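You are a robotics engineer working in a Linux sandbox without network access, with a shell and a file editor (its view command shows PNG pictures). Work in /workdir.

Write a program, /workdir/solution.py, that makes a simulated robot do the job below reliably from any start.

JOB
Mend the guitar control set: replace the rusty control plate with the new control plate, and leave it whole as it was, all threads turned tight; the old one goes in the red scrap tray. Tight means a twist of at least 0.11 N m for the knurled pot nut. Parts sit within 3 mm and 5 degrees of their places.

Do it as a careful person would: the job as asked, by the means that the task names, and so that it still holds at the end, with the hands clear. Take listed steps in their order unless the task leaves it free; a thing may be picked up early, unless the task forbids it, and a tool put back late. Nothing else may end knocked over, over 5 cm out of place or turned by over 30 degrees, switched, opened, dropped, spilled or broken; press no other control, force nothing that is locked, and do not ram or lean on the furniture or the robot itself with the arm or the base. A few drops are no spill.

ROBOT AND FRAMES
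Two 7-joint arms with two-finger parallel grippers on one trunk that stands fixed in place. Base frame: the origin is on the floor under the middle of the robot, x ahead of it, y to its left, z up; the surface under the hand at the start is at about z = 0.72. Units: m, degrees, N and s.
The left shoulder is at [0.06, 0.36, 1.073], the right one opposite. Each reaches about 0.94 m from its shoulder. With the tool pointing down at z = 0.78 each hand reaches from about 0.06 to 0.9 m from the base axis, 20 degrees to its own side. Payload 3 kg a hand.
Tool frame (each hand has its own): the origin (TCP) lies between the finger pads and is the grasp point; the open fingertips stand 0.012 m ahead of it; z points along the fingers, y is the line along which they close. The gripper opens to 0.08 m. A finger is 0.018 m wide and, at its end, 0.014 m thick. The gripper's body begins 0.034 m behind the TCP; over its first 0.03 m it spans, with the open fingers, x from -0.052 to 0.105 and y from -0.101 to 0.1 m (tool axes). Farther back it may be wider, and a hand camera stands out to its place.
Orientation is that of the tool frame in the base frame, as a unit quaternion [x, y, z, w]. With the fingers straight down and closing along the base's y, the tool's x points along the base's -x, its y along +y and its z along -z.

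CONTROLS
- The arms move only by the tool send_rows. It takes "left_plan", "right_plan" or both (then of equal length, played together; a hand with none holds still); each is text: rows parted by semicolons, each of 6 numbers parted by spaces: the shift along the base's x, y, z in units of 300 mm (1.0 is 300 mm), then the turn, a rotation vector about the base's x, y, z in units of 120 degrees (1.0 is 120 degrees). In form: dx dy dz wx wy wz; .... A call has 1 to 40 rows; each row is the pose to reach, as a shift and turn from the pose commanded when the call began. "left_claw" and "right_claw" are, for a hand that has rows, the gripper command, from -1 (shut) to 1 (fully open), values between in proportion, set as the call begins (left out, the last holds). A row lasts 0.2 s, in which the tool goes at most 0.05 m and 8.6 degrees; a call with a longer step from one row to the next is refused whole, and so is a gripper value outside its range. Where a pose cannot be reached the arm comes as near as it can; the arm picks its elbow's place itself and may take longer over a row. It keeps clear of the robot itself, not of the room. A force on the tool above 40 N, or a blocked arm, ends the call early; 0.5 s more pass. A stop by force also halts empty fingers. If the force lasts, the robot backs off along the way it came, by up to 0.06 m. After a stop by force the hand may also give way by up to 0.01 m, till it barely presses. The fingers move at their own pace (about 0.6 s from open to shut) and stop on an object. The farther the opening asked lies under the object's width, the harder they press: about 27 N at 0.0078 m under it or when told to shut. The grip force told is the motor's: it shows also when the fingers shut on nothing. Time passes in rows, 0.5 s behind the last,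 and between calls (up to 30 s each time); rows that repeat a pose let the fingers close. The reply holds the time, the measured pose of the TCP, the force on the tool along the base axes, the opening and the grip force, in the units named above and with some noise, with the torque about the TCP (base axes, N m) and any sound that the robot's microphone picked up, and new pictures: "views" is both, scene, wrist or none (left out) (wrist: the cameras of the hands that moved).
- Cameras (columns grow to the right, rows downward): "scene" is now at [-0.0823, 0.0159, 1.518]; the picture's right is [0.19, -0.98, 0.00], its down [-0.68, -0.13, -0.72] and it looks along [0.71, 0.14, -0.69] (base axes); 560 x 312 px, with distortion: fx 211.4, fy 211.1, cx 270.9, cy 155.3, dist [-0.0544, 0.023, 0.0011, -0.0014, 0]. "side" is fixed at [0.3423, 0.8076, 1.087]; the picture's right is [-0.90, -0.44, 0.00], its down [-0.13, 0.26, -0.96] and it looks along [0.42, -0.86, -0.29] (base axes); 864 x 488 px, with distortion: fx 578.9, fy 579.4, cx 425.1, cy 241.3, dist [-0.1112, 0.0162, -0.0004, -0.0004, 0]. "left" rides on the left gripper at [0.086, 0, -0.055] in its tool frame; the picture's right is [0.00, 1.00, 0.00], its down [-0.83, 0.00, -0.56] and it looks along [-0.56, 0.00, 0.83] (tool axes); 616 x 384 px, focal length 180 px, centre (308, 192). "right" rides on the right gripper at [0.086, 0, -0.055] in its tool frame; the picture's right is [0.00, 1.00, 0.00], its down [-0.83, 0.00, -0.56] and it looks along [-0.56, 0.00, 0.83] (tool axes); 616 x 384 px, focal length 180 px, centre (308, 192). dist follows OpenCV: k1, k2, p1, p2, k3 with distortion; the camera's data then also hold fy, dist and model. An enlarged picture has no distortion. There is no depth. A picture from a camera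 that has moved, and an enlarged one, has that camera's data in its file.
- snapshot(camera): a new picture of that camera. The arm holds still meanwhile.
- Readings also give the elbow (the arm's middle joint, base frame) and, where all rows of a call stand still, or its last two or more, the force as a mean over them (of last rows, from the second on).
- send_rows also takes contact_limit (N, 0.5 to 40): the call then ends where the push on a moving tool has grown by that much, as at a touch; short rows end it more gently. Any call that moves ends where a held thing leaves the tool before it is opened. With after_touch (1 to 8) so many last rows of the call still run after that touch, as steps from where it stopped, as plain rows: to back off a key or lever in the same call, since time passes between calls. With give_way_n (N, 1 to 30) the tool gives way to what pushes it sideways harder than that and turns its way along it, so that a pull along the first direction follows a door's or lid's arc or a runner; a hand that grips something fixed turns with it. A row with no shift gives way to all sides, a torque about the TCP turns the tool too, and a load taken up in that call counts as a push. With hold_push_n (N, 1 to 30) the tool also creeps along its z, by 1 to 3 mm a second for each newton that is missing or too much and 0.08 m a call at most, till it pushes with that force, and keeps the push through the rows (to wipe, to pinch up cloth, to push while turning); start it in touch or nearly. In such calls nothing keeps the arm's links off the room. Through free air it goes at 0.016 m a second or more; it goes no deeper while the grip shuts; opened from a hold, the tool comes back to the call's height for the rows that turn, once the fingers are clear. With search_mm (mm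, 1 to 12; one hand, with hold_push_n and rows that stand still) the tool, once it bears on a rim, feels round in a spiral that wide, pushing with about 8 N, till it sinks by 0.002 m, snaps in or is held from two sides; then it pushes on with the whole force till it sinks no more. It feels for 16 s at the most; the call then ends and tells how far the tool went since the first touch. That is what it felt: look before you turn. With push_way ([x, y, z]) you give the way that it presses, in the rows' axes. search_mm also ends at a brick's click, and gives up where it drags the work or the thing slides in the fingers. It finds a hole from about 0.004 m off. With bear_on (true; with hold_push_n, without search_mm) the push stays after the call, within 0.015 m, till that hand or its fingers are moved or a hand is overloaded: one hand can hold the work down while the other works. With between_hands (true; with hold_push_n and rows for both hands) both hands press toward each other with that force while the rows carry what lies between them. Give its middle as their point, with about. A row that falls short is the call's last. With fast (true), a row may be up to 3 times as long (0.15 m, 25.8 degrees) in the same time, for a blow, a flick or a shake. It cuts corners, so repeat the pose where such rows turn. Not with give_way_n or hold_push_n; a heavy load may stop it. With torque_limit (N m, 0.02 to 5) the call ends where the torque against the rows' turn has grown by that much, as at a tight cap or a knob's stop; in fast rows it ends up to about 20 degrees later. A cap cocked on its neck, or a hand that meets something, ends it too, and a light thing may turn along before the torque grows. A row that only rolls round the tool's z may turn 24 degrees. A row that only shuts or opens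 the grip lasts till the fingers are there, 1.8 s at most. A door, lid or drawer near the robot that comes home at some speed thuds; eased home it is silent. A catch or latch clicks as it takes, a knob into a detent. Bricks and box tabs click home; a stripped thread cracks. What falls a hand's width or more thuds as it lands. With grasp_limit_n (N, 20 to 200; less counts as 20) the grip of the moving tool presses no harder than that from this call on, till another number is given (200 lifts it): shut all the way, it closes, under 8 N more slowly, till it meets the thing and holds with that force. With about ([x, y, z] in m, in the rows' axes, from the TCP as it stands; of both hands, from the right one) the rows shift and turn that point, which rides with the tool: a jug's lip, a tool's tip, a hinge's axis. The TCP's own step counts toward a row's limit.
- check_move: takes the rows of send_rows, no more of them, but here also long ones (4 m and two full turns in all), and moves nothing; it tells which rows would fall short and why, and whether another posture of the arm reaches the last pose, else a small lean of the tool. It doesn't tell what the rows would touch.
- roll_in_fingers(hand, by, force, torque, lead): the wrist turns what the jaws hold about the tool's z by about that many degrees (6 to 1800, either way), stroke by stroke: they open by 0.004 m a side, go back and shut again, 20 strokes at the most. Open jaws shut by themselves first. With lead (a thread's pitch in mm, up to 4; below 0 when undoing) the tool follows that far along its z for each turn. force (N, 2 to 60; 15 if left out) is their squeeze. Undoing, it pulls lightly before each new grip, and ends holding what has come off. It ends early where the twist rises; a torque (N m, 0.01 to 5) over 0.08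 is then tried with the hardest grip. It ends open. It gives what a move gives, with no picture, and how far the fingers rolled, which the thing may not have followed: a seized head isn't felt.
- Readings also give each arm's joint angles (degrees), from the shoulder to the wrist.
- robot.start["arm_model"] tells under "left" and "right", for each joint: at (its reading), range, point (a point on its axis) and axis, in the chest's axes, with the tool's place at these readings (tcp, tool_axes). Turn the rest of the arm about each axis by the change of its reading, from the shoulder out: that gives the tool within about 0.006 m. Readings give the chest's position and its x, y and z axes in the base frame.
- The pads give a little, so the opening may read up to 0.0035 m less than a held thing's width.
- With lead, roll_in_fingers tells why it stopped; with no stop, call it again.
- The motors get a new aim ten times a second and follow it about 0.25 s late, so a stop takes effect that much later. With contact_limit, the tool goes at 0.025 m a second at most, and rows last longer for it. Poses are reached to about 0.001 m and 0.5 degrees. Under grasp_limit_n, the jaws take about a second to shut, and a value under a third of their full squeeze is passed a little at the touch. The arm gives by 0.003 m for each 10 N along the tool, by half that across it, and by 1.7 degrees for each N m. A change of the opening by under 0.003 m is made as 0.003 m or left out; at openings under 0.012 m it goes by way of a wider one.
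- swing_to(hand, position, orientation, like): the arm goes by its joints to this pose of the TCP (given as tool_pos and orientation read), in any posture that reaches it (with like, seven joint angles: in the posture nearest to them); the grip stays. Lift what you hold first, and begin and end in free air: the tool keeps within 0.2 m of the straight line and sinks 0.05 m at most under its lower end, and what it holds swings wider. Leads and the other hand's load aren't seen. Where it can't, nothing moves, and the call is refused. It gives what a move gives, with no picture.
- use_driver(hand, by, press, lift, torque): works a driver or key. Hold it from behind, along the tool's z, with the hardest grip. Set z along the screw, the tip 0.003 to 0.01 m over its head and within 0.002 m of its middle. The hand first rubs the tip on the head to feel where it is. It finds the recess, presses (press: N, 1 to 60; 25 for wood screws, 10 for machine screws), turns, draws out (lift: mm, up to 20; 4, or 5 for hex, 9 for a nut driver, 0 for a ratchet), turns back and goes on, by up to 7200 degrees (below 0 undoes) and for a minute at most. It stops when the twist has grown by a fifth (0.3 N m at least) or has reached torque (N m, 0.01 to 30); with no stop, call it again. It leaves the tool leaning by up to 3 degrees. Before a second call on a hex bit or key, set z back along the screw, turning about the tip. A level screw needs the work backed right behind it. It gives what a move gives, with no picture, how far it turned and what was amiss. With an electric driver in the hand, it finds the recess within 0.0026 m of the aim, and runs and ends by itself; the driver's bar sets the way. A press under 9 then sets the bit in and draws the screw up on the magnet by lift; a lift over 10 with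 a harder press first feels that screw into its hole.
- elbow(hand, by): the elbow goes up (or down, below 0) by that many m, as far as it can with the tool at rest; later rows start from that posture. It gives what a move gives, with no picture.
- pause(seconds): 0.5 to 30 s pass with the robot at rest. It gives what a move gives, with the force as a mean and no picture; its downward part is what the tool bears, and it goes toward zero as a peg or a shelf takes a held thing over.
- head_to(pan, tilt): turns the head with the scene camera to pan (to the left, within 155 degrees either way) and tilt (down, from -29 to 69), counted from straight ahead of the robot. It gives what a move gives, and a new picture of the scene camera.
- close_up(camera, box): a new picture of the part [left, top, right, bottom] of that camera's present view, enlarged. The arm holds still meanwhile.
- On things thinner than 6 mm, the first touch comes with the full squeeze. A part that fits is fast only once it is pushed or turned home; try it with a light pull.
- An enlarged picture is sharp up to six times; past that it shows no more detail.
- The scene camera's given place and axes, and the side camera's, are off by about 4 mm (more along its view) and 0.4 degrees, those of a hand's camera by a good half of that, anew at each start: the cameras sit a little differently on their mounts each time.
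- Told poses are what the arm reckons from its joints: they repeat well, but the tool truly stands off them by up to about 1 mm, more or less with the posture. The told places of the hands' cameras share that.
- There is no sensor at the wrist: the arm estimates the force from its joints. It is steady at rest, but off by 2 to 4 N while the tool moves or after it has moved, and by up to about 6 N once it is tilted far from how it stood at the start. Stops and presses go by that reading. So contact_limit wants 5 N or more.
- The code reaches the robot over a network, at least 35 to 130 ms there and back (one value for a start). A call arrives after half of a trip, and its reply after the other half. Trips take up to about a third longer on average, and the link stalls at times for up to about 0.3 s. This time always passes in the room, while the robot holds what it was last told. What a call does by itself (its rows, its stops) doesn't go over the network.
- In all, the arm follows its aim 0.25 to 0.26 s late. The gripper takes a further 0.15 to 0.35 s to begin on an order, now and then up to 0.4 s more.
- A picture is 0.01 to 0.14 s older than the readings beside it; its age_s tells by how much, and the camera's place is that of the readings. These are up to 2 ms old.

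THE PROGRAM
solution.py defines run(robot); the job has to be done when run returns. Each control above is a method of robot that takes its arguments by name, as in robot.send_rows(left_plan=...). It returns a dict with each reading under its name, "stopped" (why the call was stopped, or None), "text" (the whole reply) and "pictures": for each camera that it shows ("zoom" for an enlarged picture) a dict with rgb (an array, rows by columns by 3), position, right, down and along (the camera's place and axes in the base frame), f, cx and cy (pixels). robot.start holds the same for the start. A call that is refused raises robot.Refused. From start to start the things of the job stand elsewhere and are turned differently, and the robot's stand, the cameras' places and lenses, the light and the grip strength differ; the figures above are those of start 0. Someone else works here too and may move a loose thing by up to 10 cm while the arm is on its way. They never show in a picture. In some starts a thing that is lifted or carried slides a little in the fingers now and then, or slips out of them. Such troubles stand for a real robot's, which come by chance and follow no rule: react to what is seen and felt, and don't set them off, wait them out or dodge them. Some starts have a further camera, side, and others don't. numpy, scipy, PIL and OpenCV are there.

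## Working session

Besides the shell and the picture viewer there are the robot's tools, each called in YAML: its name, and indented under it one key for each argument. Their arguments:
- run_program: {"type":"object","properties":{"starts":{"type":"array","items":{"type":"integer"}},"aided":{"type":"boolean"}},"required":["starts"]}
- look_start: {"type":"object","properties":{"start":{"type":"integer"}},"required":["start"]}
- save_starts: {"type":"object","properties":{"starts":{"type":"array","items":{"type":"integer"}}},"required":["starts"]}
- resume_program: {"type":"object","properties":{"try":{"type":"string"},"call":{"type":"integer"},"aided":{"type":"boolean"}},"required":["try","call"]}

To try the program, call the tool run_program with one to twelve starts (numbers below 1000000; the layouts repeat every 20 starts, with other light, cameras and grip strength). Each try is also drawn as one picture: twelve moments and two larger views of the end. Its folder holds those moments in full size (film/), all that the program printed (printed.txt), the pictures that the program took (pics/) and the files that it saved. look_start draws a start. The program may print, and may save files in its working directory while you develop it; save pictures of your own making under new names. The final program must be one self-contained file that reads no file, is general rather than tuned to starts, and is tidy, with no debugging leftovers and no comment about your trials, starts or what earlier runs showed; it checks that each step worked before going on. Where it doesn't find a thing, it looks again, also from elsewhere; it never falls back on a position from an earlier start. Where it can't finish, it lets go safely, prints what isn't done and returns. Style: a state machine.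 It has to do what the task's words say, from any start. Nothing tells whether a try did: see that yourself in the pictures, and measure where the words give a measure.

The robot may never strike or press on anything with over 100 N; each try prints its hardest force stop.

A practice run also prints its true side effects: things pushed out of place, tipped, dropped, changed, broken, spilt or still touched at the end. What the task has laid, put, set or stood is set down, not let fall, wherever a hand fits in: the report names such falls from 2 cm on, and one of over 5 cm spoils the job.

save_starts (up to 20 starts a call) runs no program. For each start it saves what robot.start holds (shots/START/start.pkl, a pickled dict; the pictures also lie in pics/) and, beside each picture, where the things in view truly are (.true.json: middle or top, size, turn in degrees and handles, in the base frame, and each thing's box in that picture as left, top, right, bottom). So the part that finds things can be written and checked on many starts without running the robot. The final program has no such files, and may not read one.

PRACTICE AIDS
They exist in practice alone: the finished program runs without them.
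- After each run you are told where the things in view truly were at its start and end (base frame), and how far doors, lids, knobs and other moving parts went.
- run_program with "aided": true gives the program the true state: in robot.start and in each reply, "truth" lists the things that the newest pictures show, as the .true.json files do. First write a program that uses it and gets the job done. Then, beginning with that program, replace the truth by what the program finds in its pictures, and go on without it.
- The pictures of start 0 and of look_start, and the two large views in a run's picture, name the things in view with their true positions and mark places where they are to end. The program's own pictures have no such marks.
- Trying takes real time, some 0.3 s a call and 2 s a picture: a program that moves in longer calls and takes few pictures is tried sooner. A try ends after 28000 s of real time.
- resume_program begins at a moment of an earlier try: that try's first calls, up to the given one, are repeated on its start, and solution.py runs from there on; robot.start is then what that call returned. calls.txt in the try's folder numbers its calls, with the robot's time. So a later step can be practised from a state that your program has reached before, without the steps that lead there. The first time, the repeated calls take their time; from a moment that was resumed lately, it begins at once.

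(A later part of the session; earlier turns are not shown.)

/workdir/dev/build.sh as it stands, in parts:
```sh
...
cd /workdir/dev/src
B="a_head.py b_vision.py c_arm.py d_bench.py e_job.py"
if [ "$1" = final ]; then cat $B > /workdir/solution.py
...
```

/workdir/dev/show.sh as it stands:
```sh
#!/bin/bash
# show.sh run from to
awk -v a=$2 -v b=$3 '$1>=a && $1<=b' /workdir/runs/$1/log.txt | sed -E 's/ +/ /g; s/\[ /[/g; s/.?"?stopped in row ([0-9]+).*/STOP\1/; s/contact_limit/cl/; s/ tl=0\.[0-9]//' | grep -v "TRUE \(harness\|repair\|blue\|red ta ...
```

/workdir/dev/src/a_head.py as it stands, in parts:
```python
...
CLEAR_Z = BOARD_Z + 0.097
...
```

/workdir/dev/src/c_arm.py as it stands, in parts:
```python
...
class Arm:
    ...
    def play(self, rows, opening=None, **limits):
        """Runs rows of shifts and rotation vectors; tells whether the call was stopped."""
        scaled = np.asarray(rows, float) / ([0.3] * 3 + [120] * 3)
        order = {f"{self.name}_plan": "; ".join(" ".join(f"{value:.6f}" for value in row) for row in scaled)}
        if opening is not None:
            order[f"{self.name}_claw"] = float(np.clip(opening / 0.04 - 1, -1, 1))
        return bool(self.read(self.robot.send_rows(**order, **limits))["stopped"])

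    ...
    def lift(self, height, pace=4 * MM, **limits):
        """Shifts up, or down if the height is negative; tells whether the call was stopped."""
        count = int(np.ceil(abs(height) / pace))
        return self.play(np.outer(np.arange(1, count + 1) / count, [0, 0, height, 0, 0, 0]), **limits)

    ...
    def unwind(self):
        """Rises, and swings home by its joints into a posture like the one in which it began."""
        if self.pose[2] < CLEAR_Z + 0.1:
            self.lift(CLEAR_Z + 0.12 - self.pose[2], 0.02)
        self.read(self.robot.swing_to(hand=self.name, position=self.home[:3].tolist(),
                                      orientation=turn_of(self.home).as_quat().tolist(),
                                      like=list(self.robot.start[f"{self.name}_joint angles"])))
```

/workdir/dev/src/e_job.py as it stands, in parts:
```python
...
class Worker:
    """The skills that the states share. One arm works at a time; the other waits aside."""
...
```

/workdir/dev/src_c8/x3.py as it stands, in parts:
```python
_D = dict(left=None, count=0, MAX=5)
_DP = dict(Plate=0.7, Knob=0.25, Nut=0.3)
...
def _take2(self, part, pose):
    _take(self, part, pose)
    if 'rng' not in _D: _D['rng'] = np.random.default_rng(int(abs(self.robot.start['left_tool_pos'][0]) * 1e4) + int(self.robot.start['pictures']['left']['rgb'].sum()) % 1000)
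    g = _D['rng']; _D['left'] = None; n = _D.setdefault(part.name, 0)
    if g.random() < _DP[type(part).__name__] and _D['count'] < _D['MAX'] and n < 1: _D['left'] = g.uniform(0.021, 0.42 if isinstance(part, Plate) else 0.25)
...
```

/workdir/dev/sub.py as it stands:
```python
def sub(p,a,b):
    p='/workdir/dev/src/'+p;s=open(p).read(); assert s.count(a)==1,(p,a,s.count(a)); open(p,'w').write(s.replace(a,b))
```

resume_program:
  try: "044_start168"
  call: 305
  aided: false

```text
start 168: the program ran to its end; ended at 570 s after 6 calls; force stops 0; side effects: cp nut1 is still touched; picture: runs/046_start168/film.png
truly, at the start (base frame, m): new control plate middle [0.545, 0.115, 0.739], turned -90.0 degrees; knurled pot nut middle [0.585, -0.084, 0.775], turned -90.0 degrees; knurled control knob middle [0.585, -0.084, 0.79], turned -90.0 degrees; knurled pot nut middle [0.585, -0.138, 0.775], turned -90.0 degrees; knurled control knob middle [0.585, -0.138, 0.79], turned -90.0 degrees; rusty control plate middle [0.585, -0.08, 0.771], turned -90.0 degrees; scrap tray top [0.595, -0.28, 0.733], turned -90.0 degrees; red scrap tray middle [0.595, -0.28, 0.74], turned -90.0 degrees; harness holder middle [0.585, -0.08, 0.761], turned -90.0 degrees; repair parts board middle [0.595, -0.08, 0.729], turned -90.0 degrees; blue flannel middle [0.73, -0.501, 0.737], its own corners [[0.7, -0.428, 0.721], [0.656, -0.529, 0.722], [0.753, -0.597, 0.727], [0.804, -0.421, 0.723]], 30% lying open
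truly, at the end (base frame, m): new control plate middle [0.584, -0.081, 0.771], turned -90.0 degrees; knurled pot nut middle [0.433, -0.04, 0.723], turned 66.0 degrees; knurled control knob middle [0.429, -0.123, 0.73], turned -90.0 degrees; knurled pot nut middle [0.461, -0.1, 0.824], turned -102.0 degrees; knurled control knob middle [0.462, -0.122, 0.73], turned -90.0 degrees; rusty control plate middle [0.596, -0.28, 0.734], turned 180.0 degrees; scrap tray top [0.595, -0.28, 0.733], turned -90.0 degrees; harness holder middle [0.583, -0.081, 0.761], turned -91.0 degrees; repair parts board middle [0.595, -0.08, 0.729], turned -90.0 degrees; red scrap tray middle [0.595, -0.28, 0.74], turned -90.0 degrees; repair leaflet middle [0.851, -0.045, 0.853], turned -91.0 degrees; blue flannel middle [0.73, -0.501, 0.737], its own corners [[0.7, -0.428, 0.721], [0.656, -0.529, 0.722], [0.753, -0.597, 0.727], [0.804, -0.421, 0.723]], 30% lying open
side ok [ 458.5  -32.5  858.1 -179.9  -40.2   58.4] [42.0, 30.3, 13.9, 111.2, -47.6, 68.0, -36.3]
up ok [ 458.7  -32.2  930.7 -179.9  -40.2   58.4] [41.2, 22.6, 15.4, 111.6, -44.1, 73.1, -41.6]
swing ok [ 419.7  450.1  999.7  179.9   -0.2 -179.8] [-6.1, -25.8, -8.2, 156.0, -4.8, 49.8, -10.1]
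home ok [ 420.3  449.4 1000.1 -179.9   -0.1  180. ] [-5.9, -25.9, -8.3, 156.0, -4.7, 49.8, -10.4]
go ok [ 450.2  -99.8  830.6 -179.8   30.  -179.8] [17.4, 34.3, 35.8, 119.5, -82.8, 39.8, 116.0]
calls 6 t 570.0 cpu 0
```

```bash
cd /workdir/dev; cat > /tmp/ed.py <<'EOF'
from sub import sub
sub('c_arm.py', '''        """Rises, and swings home by its joints into a posture like the one in which it began."""
        if self.pose[2] < CLEAR_Z + 0.1:
            self.lift(CLEAR_Z + 0.12 - self.pose[2], 0.02)
''', '''        """Backs off up and to its own side, and swings home by its joints into a posture like its first."""
        shift = np.clip(self.home - self.pose, -0.15, 0.15) * [0, 1, 1, 0, 0, 0]
        self.play(np.outer(np.arange(1, 11) / 10, shift), contact_limit=12)
''')
EOF
PYTHONPATH=. python3 /tmp/ed.py; cat > src/x9.py <<'EOF'

_DP.update(Plate=0, Knob=0, Nut=0.62); _D['MAX'] = 5
def _take9(self, part, pose):
    if _D.get(part.name, 0) and _D.get('n' + part.name, 0) < 2: _D[part.name] = 0; _D['n' + part.name] = _D.get('n' + part.name, 0) + 1
    _take2(self, part, pose)
Worker.take = _take9
EOF
./build.sh x3.py x9.py
```

```text
1657 /workdir/solution.py
```

run_program:
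  starts: [170,171,172,173,174,175,176,177,178,179,182,188]
  aided: true

```text
start 170: the program ran to its end; ended at 1047 s after 589 calls; force stops 0; side effects: none; picture: runs/047_start170/film.png
truly, at the start (base frame, m): new control plate middle [0.645, 0.215, 0.739], turned -90.0 degrees; knurled pot nut middle [0.685, 0.016, 0.775], turned -90.0 degrees; knurled control knob middle [0.685, 0.016, 0.79], turned -90.0 degrees; knurled pot nut middle [0.685, -0.038, 0.775], turned -90.0 degrees; knurled control knob middle [0.685, -0.038, 0.79], turned -90.0 degrees; rusty control plate middle [0.685, 0.02, 0.771], turned -90.0 degrees; scrap tray top [0.695, -0.18, 0.733], turned -90.0 degrees; red scrap tray middle [0.695, -0.18, 0.74], turned -90.0 degrees; harness holder middle [0.685, 0.02, 0.761], turned -90.0 degrees; blue flannel middle [0.83, -0.401, 0.737], its own corners [[0.8, -0.328, 0.721], [0.756, -0.428, 0.722], [0.853, -0.497, 0.727], [0.904, -0.321, 0.723]], 30% lying open; repair parts board middle [0.695, 0.02, 0.729], turned -90.0 degrees
truly, at the end (base frame, m): new control plate middle [0.685, 0.018, 0.771], turned -90.0 degrees; knurled pot nut middle [0.685, 0.015, 0.775], turned 83.0 degrees; knurled control knob middle [0.685, 0.015, 0.79], turned -88.0 degrees; knurled pot nut middle [0.685, -0.039, 0.775], turned 161.0 degrees; knurled control knob middle [0.685, -0.039, 0.79], turned -90.0 degrees; rusty control plate middle [0.698, -0.18, 0.734], turned 180.0 degrees; scrap tray top [0.696, -0.18, 0.733], turned -90.0 degrees
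! 248 pick_up the new plate is not in the fingers
DROP 302 start_nut outer nut
DROP 325 start_nut outer nut
The new plate is on, the nuts are tight, the knobs are fast and the rusty plate is in the tray.
calls 589 t 1046.7 cpu 30

start 171: the program ran to its end; ended at 957 s after 554 calls; force stops 0; side effects: none; picture: runs/047_start171/film.png
truly, at the start (base frame, m): new control plate middle [0.595, 0.165, 0.739], turned -90.0 degrees; knurled pot nut middle [0.635, -0.034, 0.775], turned -90.0 degrees; knurled control knob middle [0.635, -0.034, 0.79], turned -90.0 degrees; knurled pot nut middle [0.635, -0.088, 0.775], turned -90.0 degrees; knurled control knob middle [0.635, -0.088, 0.79], turned -90.0 degrees; rusty control plate middle [0.635, -0.03, 0.771], turned -90.0 degrees; scrap tray top [0.645, -0.23, 0.733], turned -90.0 degrees; red scrap tray middle [0.645, -0.23, 0.74], turned -90.0 degrees; harness holder middle [0.635, -0.03, 0.761], turned -90.0 degrees; repair parts board middle [0.645, -0.03, 0.729], turned -90.0 degrees; blue flannel middle [0.78, -0.451, 0.737], its own corners [[0.75, -0.378, 0.721], [0.706, -0.479, 0.722], [0.803, -0.547, 0.727], [0.854, -0.371, 0.723]], 30% lying open; repair leaflet middle [0.9, -0.076, 0.853], turned -94.0 degrees; red tape gun middle [0.98, 0.396, 0.749], turned -90.0 degrees
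truly, at the end (base frame, m): new control plate middle [0.635, -0.031, 0.771], turned -90.0 degrees; knurled pot nut middle [0.636, -0.035, 0.775], turned -14.0 degrees; knurled control knob middle [0.636, -0.035, 0.79], turned -88.0 degrees; knurled pot nut middle [0.635, -0.089, 0.775], turned 179.0 degrees; knurled control knob middle [0.635, -0.089, 0.79], turned -91.0 degrees; rusty control plate middle [0.645, -0.23, 0.734], turned 180.0 degrees; scrap tray top [0.645, -0.23, 0.733], turned -90.0 degrees; red scrap tray middle [0.645, -0.23, 0.74], turned -90.0 degrees; blue flannel middle [0.78, -0.451, 0.737], its own corners [[0.75, -0.378, 0.721], [0.706, -0.479, 0.722], [0.803, -0.547, 0.727], [0.854, -0.371, 0.723]], 30% lying open
DROP 113 park outer nut
DROP 211 park middle nut
DROP 298 pick_up outer nut
! 300 pick_up the outer nut is not in the fingers
The new plate is on, the nuts are tight, the knobs are fast and the rusty plate is in the tray.
calls 554 t 957.1 cpu 25

start 172: the program ran to its end; ended at 1425 s after 836 calls; force stops 0; side effects: none; picture: runs/047_start172/film.png
truly, at the start (base frame, m): new control plate middle [0.595, 0.165, 0.739], turned -90.0 degrees; knurled pot nut middle [0.635, -0.034, 0.775], turned -90.0 degrees; knurled control knob middle [0.635, -0.034, 0.79], turned -90.0 degrees; knurled pot nut middle [0.635, -0.088, 0.775], turned -90.0 degrees; knurled control knob middle [0.635, -0.088, 0.79], turned -90.0 degrees; rusty control plate middle [0.635, -0.03, 0.771], turned -90.0 degrees; scrap tray top [0.645, -0.23, 0.733], turned -90.0 degrees; red scrap tray middle [0.645, -0.23, 0.74], turned -90.0 degrees; harness holder middle [0.635, -0.03, 0.761], turned -90.0 degrees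; repair parts board middle [0.645, -0.03, 0.729], turned -90.0 degrees; blue flannel middle [0.78, -0.451, 0.737], its own corners [[0.75, -0.378, 0.721], [0.706, -0.479, 0.722], [0.803, -0.547, 0.727], [0.854, -0.371, 0.723]], 30% lying open; repair leaflet middle [0.876, -0.087, 0.853], turned -90.0 degrees
truly, at the end (base frame, m): new control plate middle [0.634, -0.031, 0.771], turned -90.0 degrees; knurled pot nut middle [0.635, -0.034, 0.775], turned 81.0 degrees; knurled control knob middle [0.635, -0.034, 0.79], turned -86.0 degrees; knurled pot nut middle [0.634, -0.088, 0.775], turned 116.0 degrees; knurled control knob middle [0.634, -0.088, 0.79], turned -70.0 degrees; rusty control plate middle [0.645, -0.228, 0.734], turned 179.0 degrees; scrap tray top [0.646, -0.23, 0.733], turned -90.0 degrees; red scrap tray middle [0.646, -0.23, 0.74], turned -90.0 degrees; blue flannel middle [0.78, -0.451, 0.737], its own corners [[0.75, -0.378, 0.721], [0.706, -0.479, 0.722], [0.803, -0.547, 0.727], [0.854, -0.371, 0.723]], 30% lying open
DROP 119 park outer nut
DROP 285 park outer nut
! 304 pick_up the outer nut is not in the fingers
! 309 pick_up the outer nut is not where it was
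DROP 331 start_nut outer nut
! 353 pick_up the outer nut is not in the fingers
! 393 start_nut the outer nut is upside down
! 466 start_nut the outer nut is upside down
DROP 641 start_nut middle nut
The new plate is on, the nuts are tight, the knobs are fast and the rusty plate is in the tray.
calls 836 t 1424.6 cpu 41

start 173: the program ran to its end; ended at 960 s after 596 calls; force stops 0; side effects: none; picture: runs/047_start173/film.png
truly, at the start (base frame, m): new control plate middle [0.645, 0.265, 0.739], turned -90.0 degrees; knurled pot nut middle [0.685, 0.066, 0.775], turned -90.0 degrees; knurled control knob middle [0.685, 0.066, 0.79], turned -90.0 degrees; knurled pot nut middle [0.685, 0.012, 0.775], turned -90.0 degrees; knurled control knob middle [0.685, 0.012, 0.79], turned -90.0 degrees; rusty control plate middle [0.685, 0.07, 0.771], turned -90.0 degrees; scrap tray top [0.695, -0.13, 0.733], turned -90.0 degrees; harness holder middle [0.685, 0.07, 0.761], turned -90.0 degrees; red scrap tray middle [0.695, -0.13, 0.74], turned -90.0 degrees; repair parts board middle [0.695, 0.07, 0.729], turned -90.0 degrees
truly, at the end (base frame, m): new control plate middle [0.686, 0.068, 0.771], turned -90.0 degrees; knurled pot nut middle [0.686, 0.064, 0.775], turned 137.0 degrees; knurled control knob middle [0.686, 0.064, 0.79], turned -87.0 degrees; knurled pot nut middle [0.686, 0.01, 0.775], turned 135.0 degrees; knurled control knob middle [0.686, 0.01, 0.79], turned -89.0 degrees; rusty control plate middle [0.695, -0.13, 0.734], turned 180.0 degrees; scrap tray top [0.695, -0.13, 0.733], turned -90.0 degrees
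DROP 126 park outer nut
DROP 195 park middle nut
DROP 299 start_nut outer nut
DROP 389 start_nut middle nut
DROP 416 park middle nut
! 529 pick_up the outer knob is not where it was
The new plate is on, the nuts are tight, the knobs are fast and the rusty plate is in the tray.
calls 596 t 960.3 cpu 28

start 174: the program ran to its end; ended at 982 s after 572 calls; force stops 0; side effects: none; picture: runs/047_start174/film.png
truly, at the start (base frame, m): new control plate middle [0.545, 0.215, 0.739], turned -90.0 degrees; knurled pot nut middle [0.585, 0.016, 0.775], turned -90.0 degrees; knurled control knob middle [0.585, 0.016, 0.79], turned -90.0 degrees; knurled pot nut middle [0.585, -0.038, 0.775], turned -90.0 degrees; knurled control knob middle [0.585, -0.038, 0.79], turned -90.0 degrees; rusty control plate middle [0.585, 0.02, 0.771], turned -90.0 degrees; scrap tray top [0.595, -0.18, 0.733], turned -90.0 degrees; red scrap tray middle [0.595, -0.18, 0.74], turned -90.0 degrees; repair leaflet middle [0.846, -0.014, 0.853], turned -95.0 degrees; blue flannel middle [0.73, -0.401, 0.737], its own corners [[0.7, -0.328, 0.721], [0.656, -0.429, 0.722], [0.753, -0.497, 0.727], [0.804, -0.321, 0.723]], 30% lying open; harness holder middle [0.585, 0.02, 0.761], turned -90.0 degrees; repair parts board middle [0.595, 0.02, 0.729], turned -90.0 degrees
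truly, at the end (base frame, m): new control plate middle [0.585, 0.02, 0.771], turned -90.0 degrees; knurled pot nut middle [0.438, 0.035, 0.723], turned 122.0 degrees; knurled control knob middle [0.429, -0.033, 0.73], turned -89.0 degrees; knurled pot nut middle [0.45, -0.024, 0.727], turned -101.0 degrees; knurled control knob middle [0.464, -0.022, 0.73], turned -94.0 degrees; rusty control plate middle [0.594, -0.18, 0.734], turned 180.0 degrees; scrap tray top [0.595, -0.18, 0.733], turned -90.0 degrees; blue flannel middle [0.73, -0.401, 0.737], its own corners [[0.7, -0.328, 0.721], [0.656, -0.429, 0.722], [0.753, -0.497, 0.727], [0.804, -0.321, 0.723]], 30% lying open; red scrap tray middle [0.595, -0.18, 0.74], turned -90.0 degrees
DROP 121 park outer nut
DROP 198 park middle nut
DROP 244 park middle nut
! 350 start_nut the outer nut is upside down
DROP 355 park outer nut
! 395 find the outer nut is not to be seen
! 415 find the right hand fell short of its aim
! 441 find the right hand fell short of its aim
! 467 find the right hand fell short of its aim
! 493 find the right hand fell short of its aim
! 528 pick_up the outer nut is not in the fingers
! 542 pick_up the outer nut is not in the fingers
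! 554 pick_up the outer nut is not in the fingers
! 561 pick_up the outer nut is not where it was
! 567 find the right hand fell short of its aim
Stopped: the right hand fell short of its aim. Not done: outer nut, middle nut, outer knob, middle knob.
calls 572 t 982.0 cpu 52

start 175: the program ran to its end; ended at 958 s after 559 calls; force stops 0; side effects: none; picture: runs/047_start175/film.png
truly, at the start (base frame, m): new control plate middle [0.695, 0.165, 0.739], turned -90.0 degrees; knurled pot nut middle [0.735, -0.034, 0.775], turned -90.0 degrees; knurled control knob middle [0.735, -0.034, 0.79], turned -90.0 degrees; knurled pot nut middle [0.735, -0.088, 0.775], turned -90.0 degrees; knurled control knob middle [0.735, -0.088, 0.79], turned -90.0 degrees; rusty control plate middle [0.735, -0.03, 0.771], turned -90.0 degrees; scrap tray top [0.745, -0.23, 0.733], turned -90.0 degrees; red scrap tray middle [0.745, -0.23, 0.74], turned -90.0 degrees; harness holder middle [0.735, -0.03, 0.761], turned -90.0 degrees; repair parts board middle [0.745, -0.03, 0.729], turned -90.0 degrees
truly, at the end (base frame, m): new control plate middle [0.736, -0.03, 0.771], turned -91.0 degrees; knurled pot nut middle [0.736, -0.033, 0.775], turned -77.0 degrees; knurled control knob middle [0.736, -0.033, 0.79], turned -87.0 degrees; knurled pot nut middle [0.736, -0.087, 0.775], turned -164.0 degrees; knurled control knob middle [0.736, -0.087, 0.79], turned -89.0 degrees; rusty control plate middle [0.746, -0.23, 0.734], turned -180.0 degrees; scrap tray top [0.746, -0.23, 0.733], turned -90.0 degrees
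DROP 121 park outer nut
DROP 225 park middle nut
The new plate is on, the nuts are tight, the knobs are fast and the rusty plate is in the tray.
calls 559 t 958.3 cpu 23

start 176: the program ran to its end; ended at 911 s after 541 calls; force stops 0; side effects: none; picture: runs/047_start176/film.png
truly, at the start (base frame, m): new control plate middle [0.545, 0.215, 0.739], turned -90.0 degrees; knurled pot nut middle [0.585, 0.016, 0.775], turned -90.0 degrees; knurled control knob middle [0.585, 0.016, 0.79], turned -90.0 degrees; knurled pot nut middle [0.585, -0.038, 0.775], turned -90.0 degrees; knurled control knob middle [0.585, -0.038, 0.79], turned -90.0 degrees; rusty control plate middle [0.585, 0.02, 0.771], turned -90.0 degrees; scrap tray top [0.595, -0.18, 0.733], turned -90.0 degrees; red scrap tray middle [0.595, -0.18, 0.74], turned -90.0 degrees; harness holder middle [0.585, 0.02, 0.761], turned -90.0 degrees; repair parts board middle [0.595, 0.02, 0.729], turned -90.0 degrees; blue flannel middle [0.73, -0.401, 0.737], its own corners [[0.7, -0.328, 0.721], [0.656, -0.428, 0.722], [0.753, -0.497, 0.727], [0.804, -0.321, 0.723]], 30% lying open; repair leaflet middle [0.844, -0.091, 0.853], turned -83.0 degrees
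truly, at the end (base frame, m): new control plate middle [0.586, 0.02, 0.771], turned -91.0 degrees; knurled pot nut middle [0.585, 0.015, 0.775], turned 43.0 degrees; knurled control knob middle [0.585, 0.015, 0.79], turned -90.0 degrees; knurled pot nut middle [0.585, -0.039, 0.775], turned 155.0 degrees; knurled control knob middle [0.585, -0.039, 0.79], turned -88.0 degrees; rusty control plate middle [0.592, -0.18, 0.734], turned -180.0 degrees; scrap tray top [0.595, -0.18, 0.733], turned -90.0 degrees; blue flannel middle [0.73, -0.401, 0.737], its own corners [[0.7, -0.328, 0.721], [0.656, -0.428, 0.722], [0.753, -0.497, 0.727], [0.804, -0.321, 0.723]], 30% lying open; red scrap tray middle [0.595, -0.18, 0.74], turned -90.0 degrees
DROP 125 park outer nut
DROP 195 park middle nut
DROP 287 start_nut outer nut
The new plate is on, the nuts are tight, the knobs are fast and the rusty plate is in the tray.
calls 541 t 910.7 cpu 24

start 177: the program ran to its end; ended at 1022 s after 622 calls; force stops 0; side effects: none; picture: runs/047_start177/film.png
truly, at the start (base frame, m): new control plate middle [0.545, 0.215, 0.739], turned -90.0 degrees; knurled pot nut middle [0.585, 0.016, 0.775], turned -90.0 degrees; knurled control knob middle [0.585, 0.016, 0.79], turned -90.0 degrees; knurled pot nut middle [0.585, -0.038, 0.775], turned -90.0 degrees; knurled control knob middle [0.585, -0.038, 0.79], turned -90.0 degrees; rusty control plate middle [0.585, 0.02, 0.771], turned -90.0 degrees; scrap tray top [0.595, -0.18, 0.733], turned -90.0 degrees; red scrap tray middle [0.595, -0.18, 0.74], turned -90.0 degrees; blue flannel middle [0.73, -0.401, 0.737], its own corners [[0.7, -0.328, 0.721], [0.656, -0.429, 0.722], [0.753, -0.497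, 0.727], [0.804, -0.321, 0.723]], 30% lying open; repair leaflet middle [0.841, -0.041, 0.853], turned -93.0 degrees; harness holder middle [0.585, 0.02, 0.761], turned -90.0 degrees; repair parts board middle [0.595, 0.02, 0.729], turned -90.0 degrees
truly, at the end (base frame, m): new control plate middle [0.585, 0.019, 0.771], turned -90.0 degrees; knurled pot nut middle [0.585, 0.016, 0.775], turned 31.0 degrees; knurled control knob middle [0.585, 0.016, 0.79], turned -114.0 degrees; knurled pot nut middle [0.585, -0.038, 0.775], turned 88.0 degrees; knurled control knob middle [0.585, -0.038, 0.79], turned -114.0 degrees; rusty control plate middle [0.596, -0.18, 0.734], turned 179.0 degrees; scrap tray top [0.595, -0.18, 0.733], turned -90.0 degrees; blue flannel middle [0.73, -0.401, 0.737], its own corners [[0.7, -0.328, 0.721], [0.656, -0.429, 0.722], [0.753, -0.497, 0.727], [0.804, -0.321, 0.723]], 30% lying open; red scrap tray middle [0.595, -0.18, 0.74], turned -90.0 degrees
DROP 204 park middle nut
DROP 291 start_nut outer nut
DROP 316 start_nut outer nut
! 335 pick_up the outer nut is not where it was
DROP 454 start_nut middle nut
The new plate is on, the nuts are tight, the knobs are fast and the rusty plate is in the tray.
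calls 622 t 1021.5 cpu 29

start 178: the program ran to its end; ended at 881 s after 539 calls; force stops 0; side effects: none; picture: runs/047_start178/film.png
truly, at the start (base frame, m): new control plate middle [0.595, 0.165, 0.739], turned -90.0 degrees; knurled pot nut middle [0.635, -0.034, 0.775], turned -90.0 degrees; knurled control knob middle [0.635, -0.034, 0.79], turned -90.0 degrees; knurled pot nut middle [0.635, -0.088, 0.775], turned -90.0 degrees; knurled control knob middle [0.635, -0.088, 0.79], turned -90.0 degrees; rusty control plate middle [0.635, -0.03, 0.771], turned -90.0 degrees; scrap tray top [0.645, -0.23, 0.733], turned -90.0 degrees; red scrap tray middle [0.645, -0.23, 0.74], turned -90.0 degrees; harness holder middle [0.635, -0.03, 0.761], turned -90.0 degrees; repair parts board middle [0.645, -0.03, 0.729], turned -90.0 degrees; blue flannel middle [0.78, -0.451, 0.737], its own corners [[0.75, -0.378, 0.721], [0.706, -0.479, 0.722], [0.803, -0.547, 0.727], [0.854, -0.371, 0.723]], 30% lying open; repair leaflet middle [0.887, -0.136, 0.853], turned -85.0 degrees
truly, at the end (base frame, m): new control plate middle [0.633, -0.03, 0.771], turned -90.0 degrees; knurled pot nut middle [0.634, -0.033, 0.775], turned 73.0 degrees; knurled control knob middle [0.634, -0.033, 0.79], turned -90.0 degrees; knurled pot nut middle [0.633, -0.087, 0.775], turned -104.0 degrees; knurled control knob middle [0.633, -0.087, 0.79], turned -89.0 degrees; rusty control plate middle [0.646, -0.23, 0.734], turned -180.0 degrees; scrap tray top [0.645, -0.23, 0.733], turned -90.0 degrees; red scrap tray middle [0.645, -0.23, 0.74], turned -90.0 degrees; blue flannel middle [0.78, -0.451, 0.737], its own corners [[0.75, -0.378, 0.721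], [0.706, -0.479, 0.722], [0.803, -0.547, 0.727], [0.854, -0.371, 0.723]], 30% lying open
DROP 181 park middle nut
DROP 371 start_nut middle nut
DROP 399 start_nut middle nut
The new plate is on, the nuts are tight, the knobs are fast and the rusty plate is in the tray.
calls 539 t 881.2 cpu 23

start 179: the program ran to its end; ended at 1153 s after 707 calls; force stops 0; side effects: none; picture: runs/047_start179/film.png
truly, at the start (base frame, m): new control plate middle [0.645, 0.165, 0.739], turned -90.0 degrees; knurled pot nut middle [0.685, -0.034, 0.775], turned -90.0 degrees; knurled control knob middle [0.685, -0.034, 0.79], turned -90.0 degrees; knurled pot nut middle [0.685, -0.088, 0.775], turned -90.0 degrees; knurled control knob middle [0.685, -0.088, 0.79], turned -90.0 degrees; rusty control plate middle [0.685, -0.03, 0.771], turned -90.0 degrees; scrap tray top [0.695, -0.23, 0.733], turned -90.0 degrees; red scrap tray middle [0.695, -0.23, 0.74], turned -90.0 degrees; blue flannel middle [0.83, -0.451, 0.737], its own corners [[0.8, -0.378, 0.721], [0.756, -0.478, 0.722], [0.853, -0.547, 0.727], [0.904, -0.371, 0.723]], 30% lying open; harness holder middle [0.685, -0.03, 0.761], turned -90.0 degrees; repair parts board middle [0.695, -0.03, 0.729], turned -90.0 degrees
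truly, at the end (base frame, m): new control plate middle [0.685, -0.032, 0.771], turned -90.0 degrees; knurled pot nut middle [0.686, -0.036, 0.775], turned 74.0 degrees; knurled control knob middle [0.686, -0.036, 0.79], turned -91.0 degrees; knurled pot nut middle [0.685, -0.09, 0.775], turned 62.0 degrees; knurled control knob middle [0.685, -0.09, 0.79], turned -90.0 degrees; rusty control plate middle [0.695, -0.232, 0.734], turned 180.0 degrees; scrap tray top [0.695, -0.23, 0.733], turned -90.0 degrees; red scrap tray middle [0.695, -0.23, 0.74], turned -90.0 degrees
DROP 124 park outer nut
DROP 193 park middle nut
DROP 282 start_nut outer nut
! 421 start_nut the middle nut is upside down
DROP 424 park middle nut
! 502 start_nut the middle nut is upside down
DROP 533 park middle nut
The new plate is on, the nuts are tight, the knobs are fast and the rusty plate is in the tray.
calls 707 t 1153.3 cpu 33

start 182: the program ran to its end; ended at 866 s after 538 calls; force stops 0; side effects: none; picture: runs/047_start182/film.png
truly, at the start (base frame, m): new control plate middle [0.545, 0.165, 0.739], turned -90.0 degrees; knurled pot nut middle [0.585, -0.034, 0.775], turned -90.0 degrees; knurled control knob middle [0.585, -0.034, 0.79], turned -90.0 degrees; knurled pot nut middle [0.585, -0.088, 0.775], turned -90.0 degrees; knurled control knob middle [0.585, -0.088, 0.79], turned -90.0 degrees; rusty control plate middle [0.585, -0.03, 0.771], turned -90.0 degrees; scrap tray top [0.595, -0.23, 0.733], turned -90.0 degrees; red scrap tray middle [0.595, -0.23, 0.74], turned -90.0 degrees; harness holder middle [0.585, -0.03, 0.761], turned -90.0 degrees; repair parts board middle [0.595, -0.03, 0.729], turned -90.0 degrees; blue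 flannel middle [0.73, -0.451, 0.737], its own corners [[0.7, -0.378, 0.721], [0.656, -0.478, 0.722], [0.753, -0.547, 0.727], [0.804, -0.371, 0.723]], 30% lying open; repair leaflet middle [0.844, -0.12, 0.853], turned -89.0 degrees
truly, at the end (base frame, m): new control plate middle [0.586, -0.03, 0.771], turned -89.0 degrees; knurled pot nut middle [0.586, -0.034, 0.775], turned -105.0 degrees; knurled control knob middle [0.586, -0.034, 0.79], turned -92.0 degrees; knurled pot nut middle [0.586, -0.088, 0.775], turned -21.0 degrees; knurled control knob middle [0.586, -0.088, 0.79], turned -91.0 degrees; rusty control plate middle [0.593, -0.23, 0.734], turned 180.0 degrees; scrap tray top [0.595, -0.23, 0.733], turned -90.0 degrees; red scrap tray middle [0.595, -0.23, 0.74], turned -90.0 degrees; blue flannel middle [0.73, -0.451, 0.737], its own corners [[0.7, -0.378, 0.721], [0.656, -0.478, 0.722], [0.753, -0.547, 0.727], [0.804, -0.371, 0.723]], 30% lying open
DROP 123 park outer nut
DROP 194 park middle nut
! 496 pick_up the middle knob is not where it was
The new plate is on, the nuts are tight, the knobs are fast and the rusty plate is in the tray.
calls 538 t 865.9 cpu 25

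start 188: the program ran to its end; ended at 856 s after 529 calls; force stops 0; side effects: none; picture: runs/047_start188/film.png
truly, at the start (base frame, m): new control plate middle [0.545, 0.115, 0.739], turned -90.0 degrees; knurled pot nut middle [0.585, -0.084, 0.775], turned -90.0 degrees; knurled control knob middle [0.585, -0.084, 0.79], turned -90.0 degrees; knurled pot nut middle [0.585, -0.138, 0.775], turned -90.0 degrees; knurled control knob middle [0.585, -0.138, 0.79], turned -90.0 degrees; rusty control plate middle [0.585, -0.08, 0.771], turned -90.0 degrees; scrap tray top [0.595, -0.28, 0.733], turned -90.0 degrees; red scrap tray middle [0.595, -0.28, 0.74], turned -90.0 degrees; harness holder middle [0.585, -0.08, 0.761], turned -90.0 degrees; repair parts board middle [0.595, -0.08, 0.729], turned -90.0 degrees; blue flannel middle [0.73, -0.501, 0.737], its own corners [[0.7, -0.428, 0.721], [0.656, -0.529, 0.722], [0.753, -0.597, 0.727], [0.804, -0.421, 0.723]], 30% lying open; repair leaflet middle [0.851, -0.045, 0.853], turned -91.0 degrees
truly, at the end (base frame, m): new control plate middle [0.585, -0.08, 0.771], turned -91.0 degrees; knurled pot nut middle [0.584, -0.083, 0.775], turned -147.0 degrees; knurled control knob middle [0.584, -0.083, 0.79], turned -88.0 degrees; knurled pot nut middle [0.584, -0.137, 0.775], turned -163.0 degrees; knurled control knob middle [0.584, -0.137, 0.79], turned -91.0 degrees; rusty control plate middle [0.594, -0.279, 0.734], turned 179.0 degrees; scrap tray top [0.595, -0.28, 0.733], turned -90.0 degrees; red scrap tray middle [0.595, -0.28, 0.74], turned -90.0 degrees; blue flannel middle [0.73, -0.501, 0.737], its own corners [[0.7, -0.428, 0.721], [0.656, -0.529, 0.722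], [0.753, -0.597, 0.727], [0.804, -0.421, 0.723]], 30% lying open
DROP 117 park outer nut
DROP 217 park middle nut
DROP 393 start_nut middle nut
The new plate is on, the nuts are tight, the knobs are fast and the rusty plate is in the tray.
calls 529 t 856.1 cpu 23
```

```bash
cd /workdir/dev; ./show.sh 047_start174 355 418 400 | grep -v "TRUE [nrs]\|knob" | sed -E "s/ g=.*Mz=[-0-9.]+//; s/hand out of reach, approached as far as the arm can//" | cut -c1-190 | grep -v "1 \[0. 0. 0. 0. 0. 0.\]" | grep -v " r [0-9]* \[.*w=[0-9.]* $"; ./show.sh 047_start174 412 415 400 | grep " r " | cut -c1-100
```

```text
 355 598.0 DROP outer nut
 357 600.2 !! SETBACK park the right hand was stopped on its way
 357 600.2 == recover outer nut
 359 602.2 == find outer nut
 359 602.2 - search outer nut 
 361 603.6 TRUE knurled pot nut [0.45, -0.024, 0.727] -101.0 90
 361 603.6 cand [361] ['0.27 [479.9 44.4 729. 0. ]', '0.26 [479.2 126.3 729. 0. ]', '0.25 [479.2 68.9 729. 0. ]']
 363 606.7 cand [363] ['0.22 [481.3 63.3 729. 0. ]', '0.21 [386.1 -123.6 729. 0. ]', '0.20 [482. 37.4 729. 0. ]']
 365 611.0 cand [365] ['0.23 [479.9 124.2 729. 0. ]', '0.23 [294.4 -15.8 729. 0. ]', '0.23 [445.6 -22.1 729. 0. ]']
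 365 611.0 - search outer nut 
 367 613.6 cand [367] ['0.66 [448.4 -23.5 729. 0. ]', '0.64 [421.1 -30.5 729. 0. ]', '0.48 [467.3 -22.1 729. 0. ]']
 371 618.7 fit NUT [369, 371] q=0.52 [441.3 -23.6 740.2 90. 0. 82.5] d [-7. -0.2 11.2 90. 0. 82.5] 
 375 626.4 fit NUT [373, 375] q=0.51 [420.2 -31.3 727.2 90. 0. 89.3] d [-0.8 -0.8 -1.8 90. 0. 89.3] 
 377 628.8 cand [377] ['0.58 [460.3 -29.1 729. 0. ]', '0.53 [466.6 -19.3 729. 0. ]', '0.49 [426.7 -39.6 729. 0. ]']
 381 635.3 fit NUT [379, 381] q=0.45 [461.7 -29. 727.2 90. 0. 157.9] d [1.5 0.1 -1.8 90. 0. 157.9] 
 385 642.8 fit NUT [383, 385] q=0.51 [463.7 -22.9 733. 0. 0. 2.9] d [-2.9 -3.6 4. 0. 0. 2.9] 
 387 648.3 cand [387] ['0.62 [424.6 -26.3 729. 0. ]', '0.53 [459.6 -15.8 729. 0. ]', '0.50 [502.3 -134.1 729. 0. ]']
 391 654.5 fit NUT [389, 391] q=0.41 [424.4 -29.9 727.2 90. 0. 83.7] d [-0.1 -3.7 -1.8 90. 0. 83.7] 
 395 662.2 fit NUT [393, 395] q=0.48 [460. -21.1 727.2 90. 0. 118.8] d [0.4 -5.3 -1.8 90. 0. 118.8] 
 395 662.2 !! SETBACK find the outer nut is not to be seen
 395 662.2 == recover outer nut
 396 663.8 == find outer nut
 396 663.8 - search outer nut 
 398 667.3 cand [398] ['0.25 [481.1 70.1 729. 0. ]', '0.25 [427.2 -177. 729. 0. ]', '0.23 [290.7 -20.2 729. 0. ]']
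 400 670.9 cand [400] ['0.49 [213.7 -96.5 729. 0. ]', '0.48 [213.7 -27.2 729. 0. ]', '0.39 [192. 274.5 729. 0. ]']
 404 677.9 fit NUT [402, 404] q=0.43 [204.4 -94.3 727.2 90. 0. 90.7] d [-9.2 2.1 -1.8 90. 0. 90.7] 
 408 685.4 fit NUT [406, 408] q=0.48 [205.2 -23.5 727.2 90. 0. 89.3] d [-8.5 3.7 -1.8 90. 0. 89.3] 
 410 690.8 cand [410] ['0.47 [212.3 2.2 729. 0. ]', '0.40 [166.8 -313.5 729. 0. ]', '0.38 [190.6 -313.5 729. 0. ]']
 414 697.4 fit NUT [412, 414] q=0.50 [204.7 0.7 727.2 90. 0. 89.2] d [-7.6 -1.5 -1.8 90. 0. 89.2] 
 415 700.9 r 14 [-45.9 -316.1 -0.4 0.1 -0.1 -90.1] -> [192.6 -138.7 849. ] h=49.8 w=10.0 ['right : row 6 (row 6: joint 4 at its end (1 is at the shoulder); short by 0.017 m and 4.0 degrees)'
 415 700.9 !! SETBACK find the right hand fell short of its aim
 415 700.9 == recover outer nut
 417 702.5 r 10 [0. -150. 150. 0. 0. 0.] {'cl': 12} -> [193.9 -140. 850.8] h=49.8 w=10.0 ['right : row 1 (row 1: joint 4 at its end (1 is at the shoulder); short by 0.019 m and 0.0 degrees)'
 418 705.1 == find outer nut
 418 705.1 - search outer nut 
 413 697.4 r 14 [0.9 0.5 -0.5 -0.2 -0. 90.1] -> [212.7 2.6 849.4] h=90.6 w=10.0 g=0.1 F=[-0.3, 1.4, 
 415 700.9 r 14 [-45.9 -316.1 -0.4 0.1 -0.1 -90.1] -> [192.6 -138.7 849. ] h=49.8 w=10.0 g=0.1 F=[-1
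```

```bash
cd /workdir/dev; ls; ls src; wc -l src/*; cat build.sh
```

```text
build.sh
data.py
e1.py
e2.py
e3.py
e4.py
e5.py
e6.py
fall.pkl
fall_data.py
g1.pkl
g1.py
g2.py
g3.py
g4.py
g5.py
g6.py
lib0.py
mont.py
p1.py
p2.py
picks.py
rd.py
show.sh
slips.py
src
src_c4
src_c6
src_c7
src_c8
sub.py
sw.py
sw2.py
sw3.py
t1.py
t2.py
t3.py
t4.py
t5.py
t6.py
t7.py
tw.py
v1.py
vis0.py
a_head.py
b_vision.py
c_arm.py
d_bench.py
e_job.py
old
x1.py
x2.py
x3.py
x4.py
x5.py
x6.py
x7.py
x8.py
x9.py
z_hooks.py
    185 src/a_head.py
    253 src/b_vision.py
    179 src/c_arm.py
    265 src/d_bench.py
    648 src/e_job.py
      0 src/old
     12 src/x1.py
      9 src/x2.py
     26 src/x3.py
     16 src/x4.py
     37 src/x5.py
     15 src/x6.py
     11 src/x7.py
      7 src/x8.py
      6 src/x9.py
     95 src/z_hooks.py
   1764 total
#!/bin/bash
cd /workdir/dev/src
B="a_head.py b_vision.py c_arm.py d_bench.py e_job.py"
if [ "$1" = final ]; then cat $B > /workdir/solution.py
else cat $B z_hooks.py "$@" > /workdir/solution.py; fi
python3 -m py_compile /workdir/solution.py && wc -l /workdir/solution.py; rm -rf /workdir/__pycache__
python3 -m pyflakes /workdir/solution.py 2>/dev/null | headwc: src/old: Is a directory
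```

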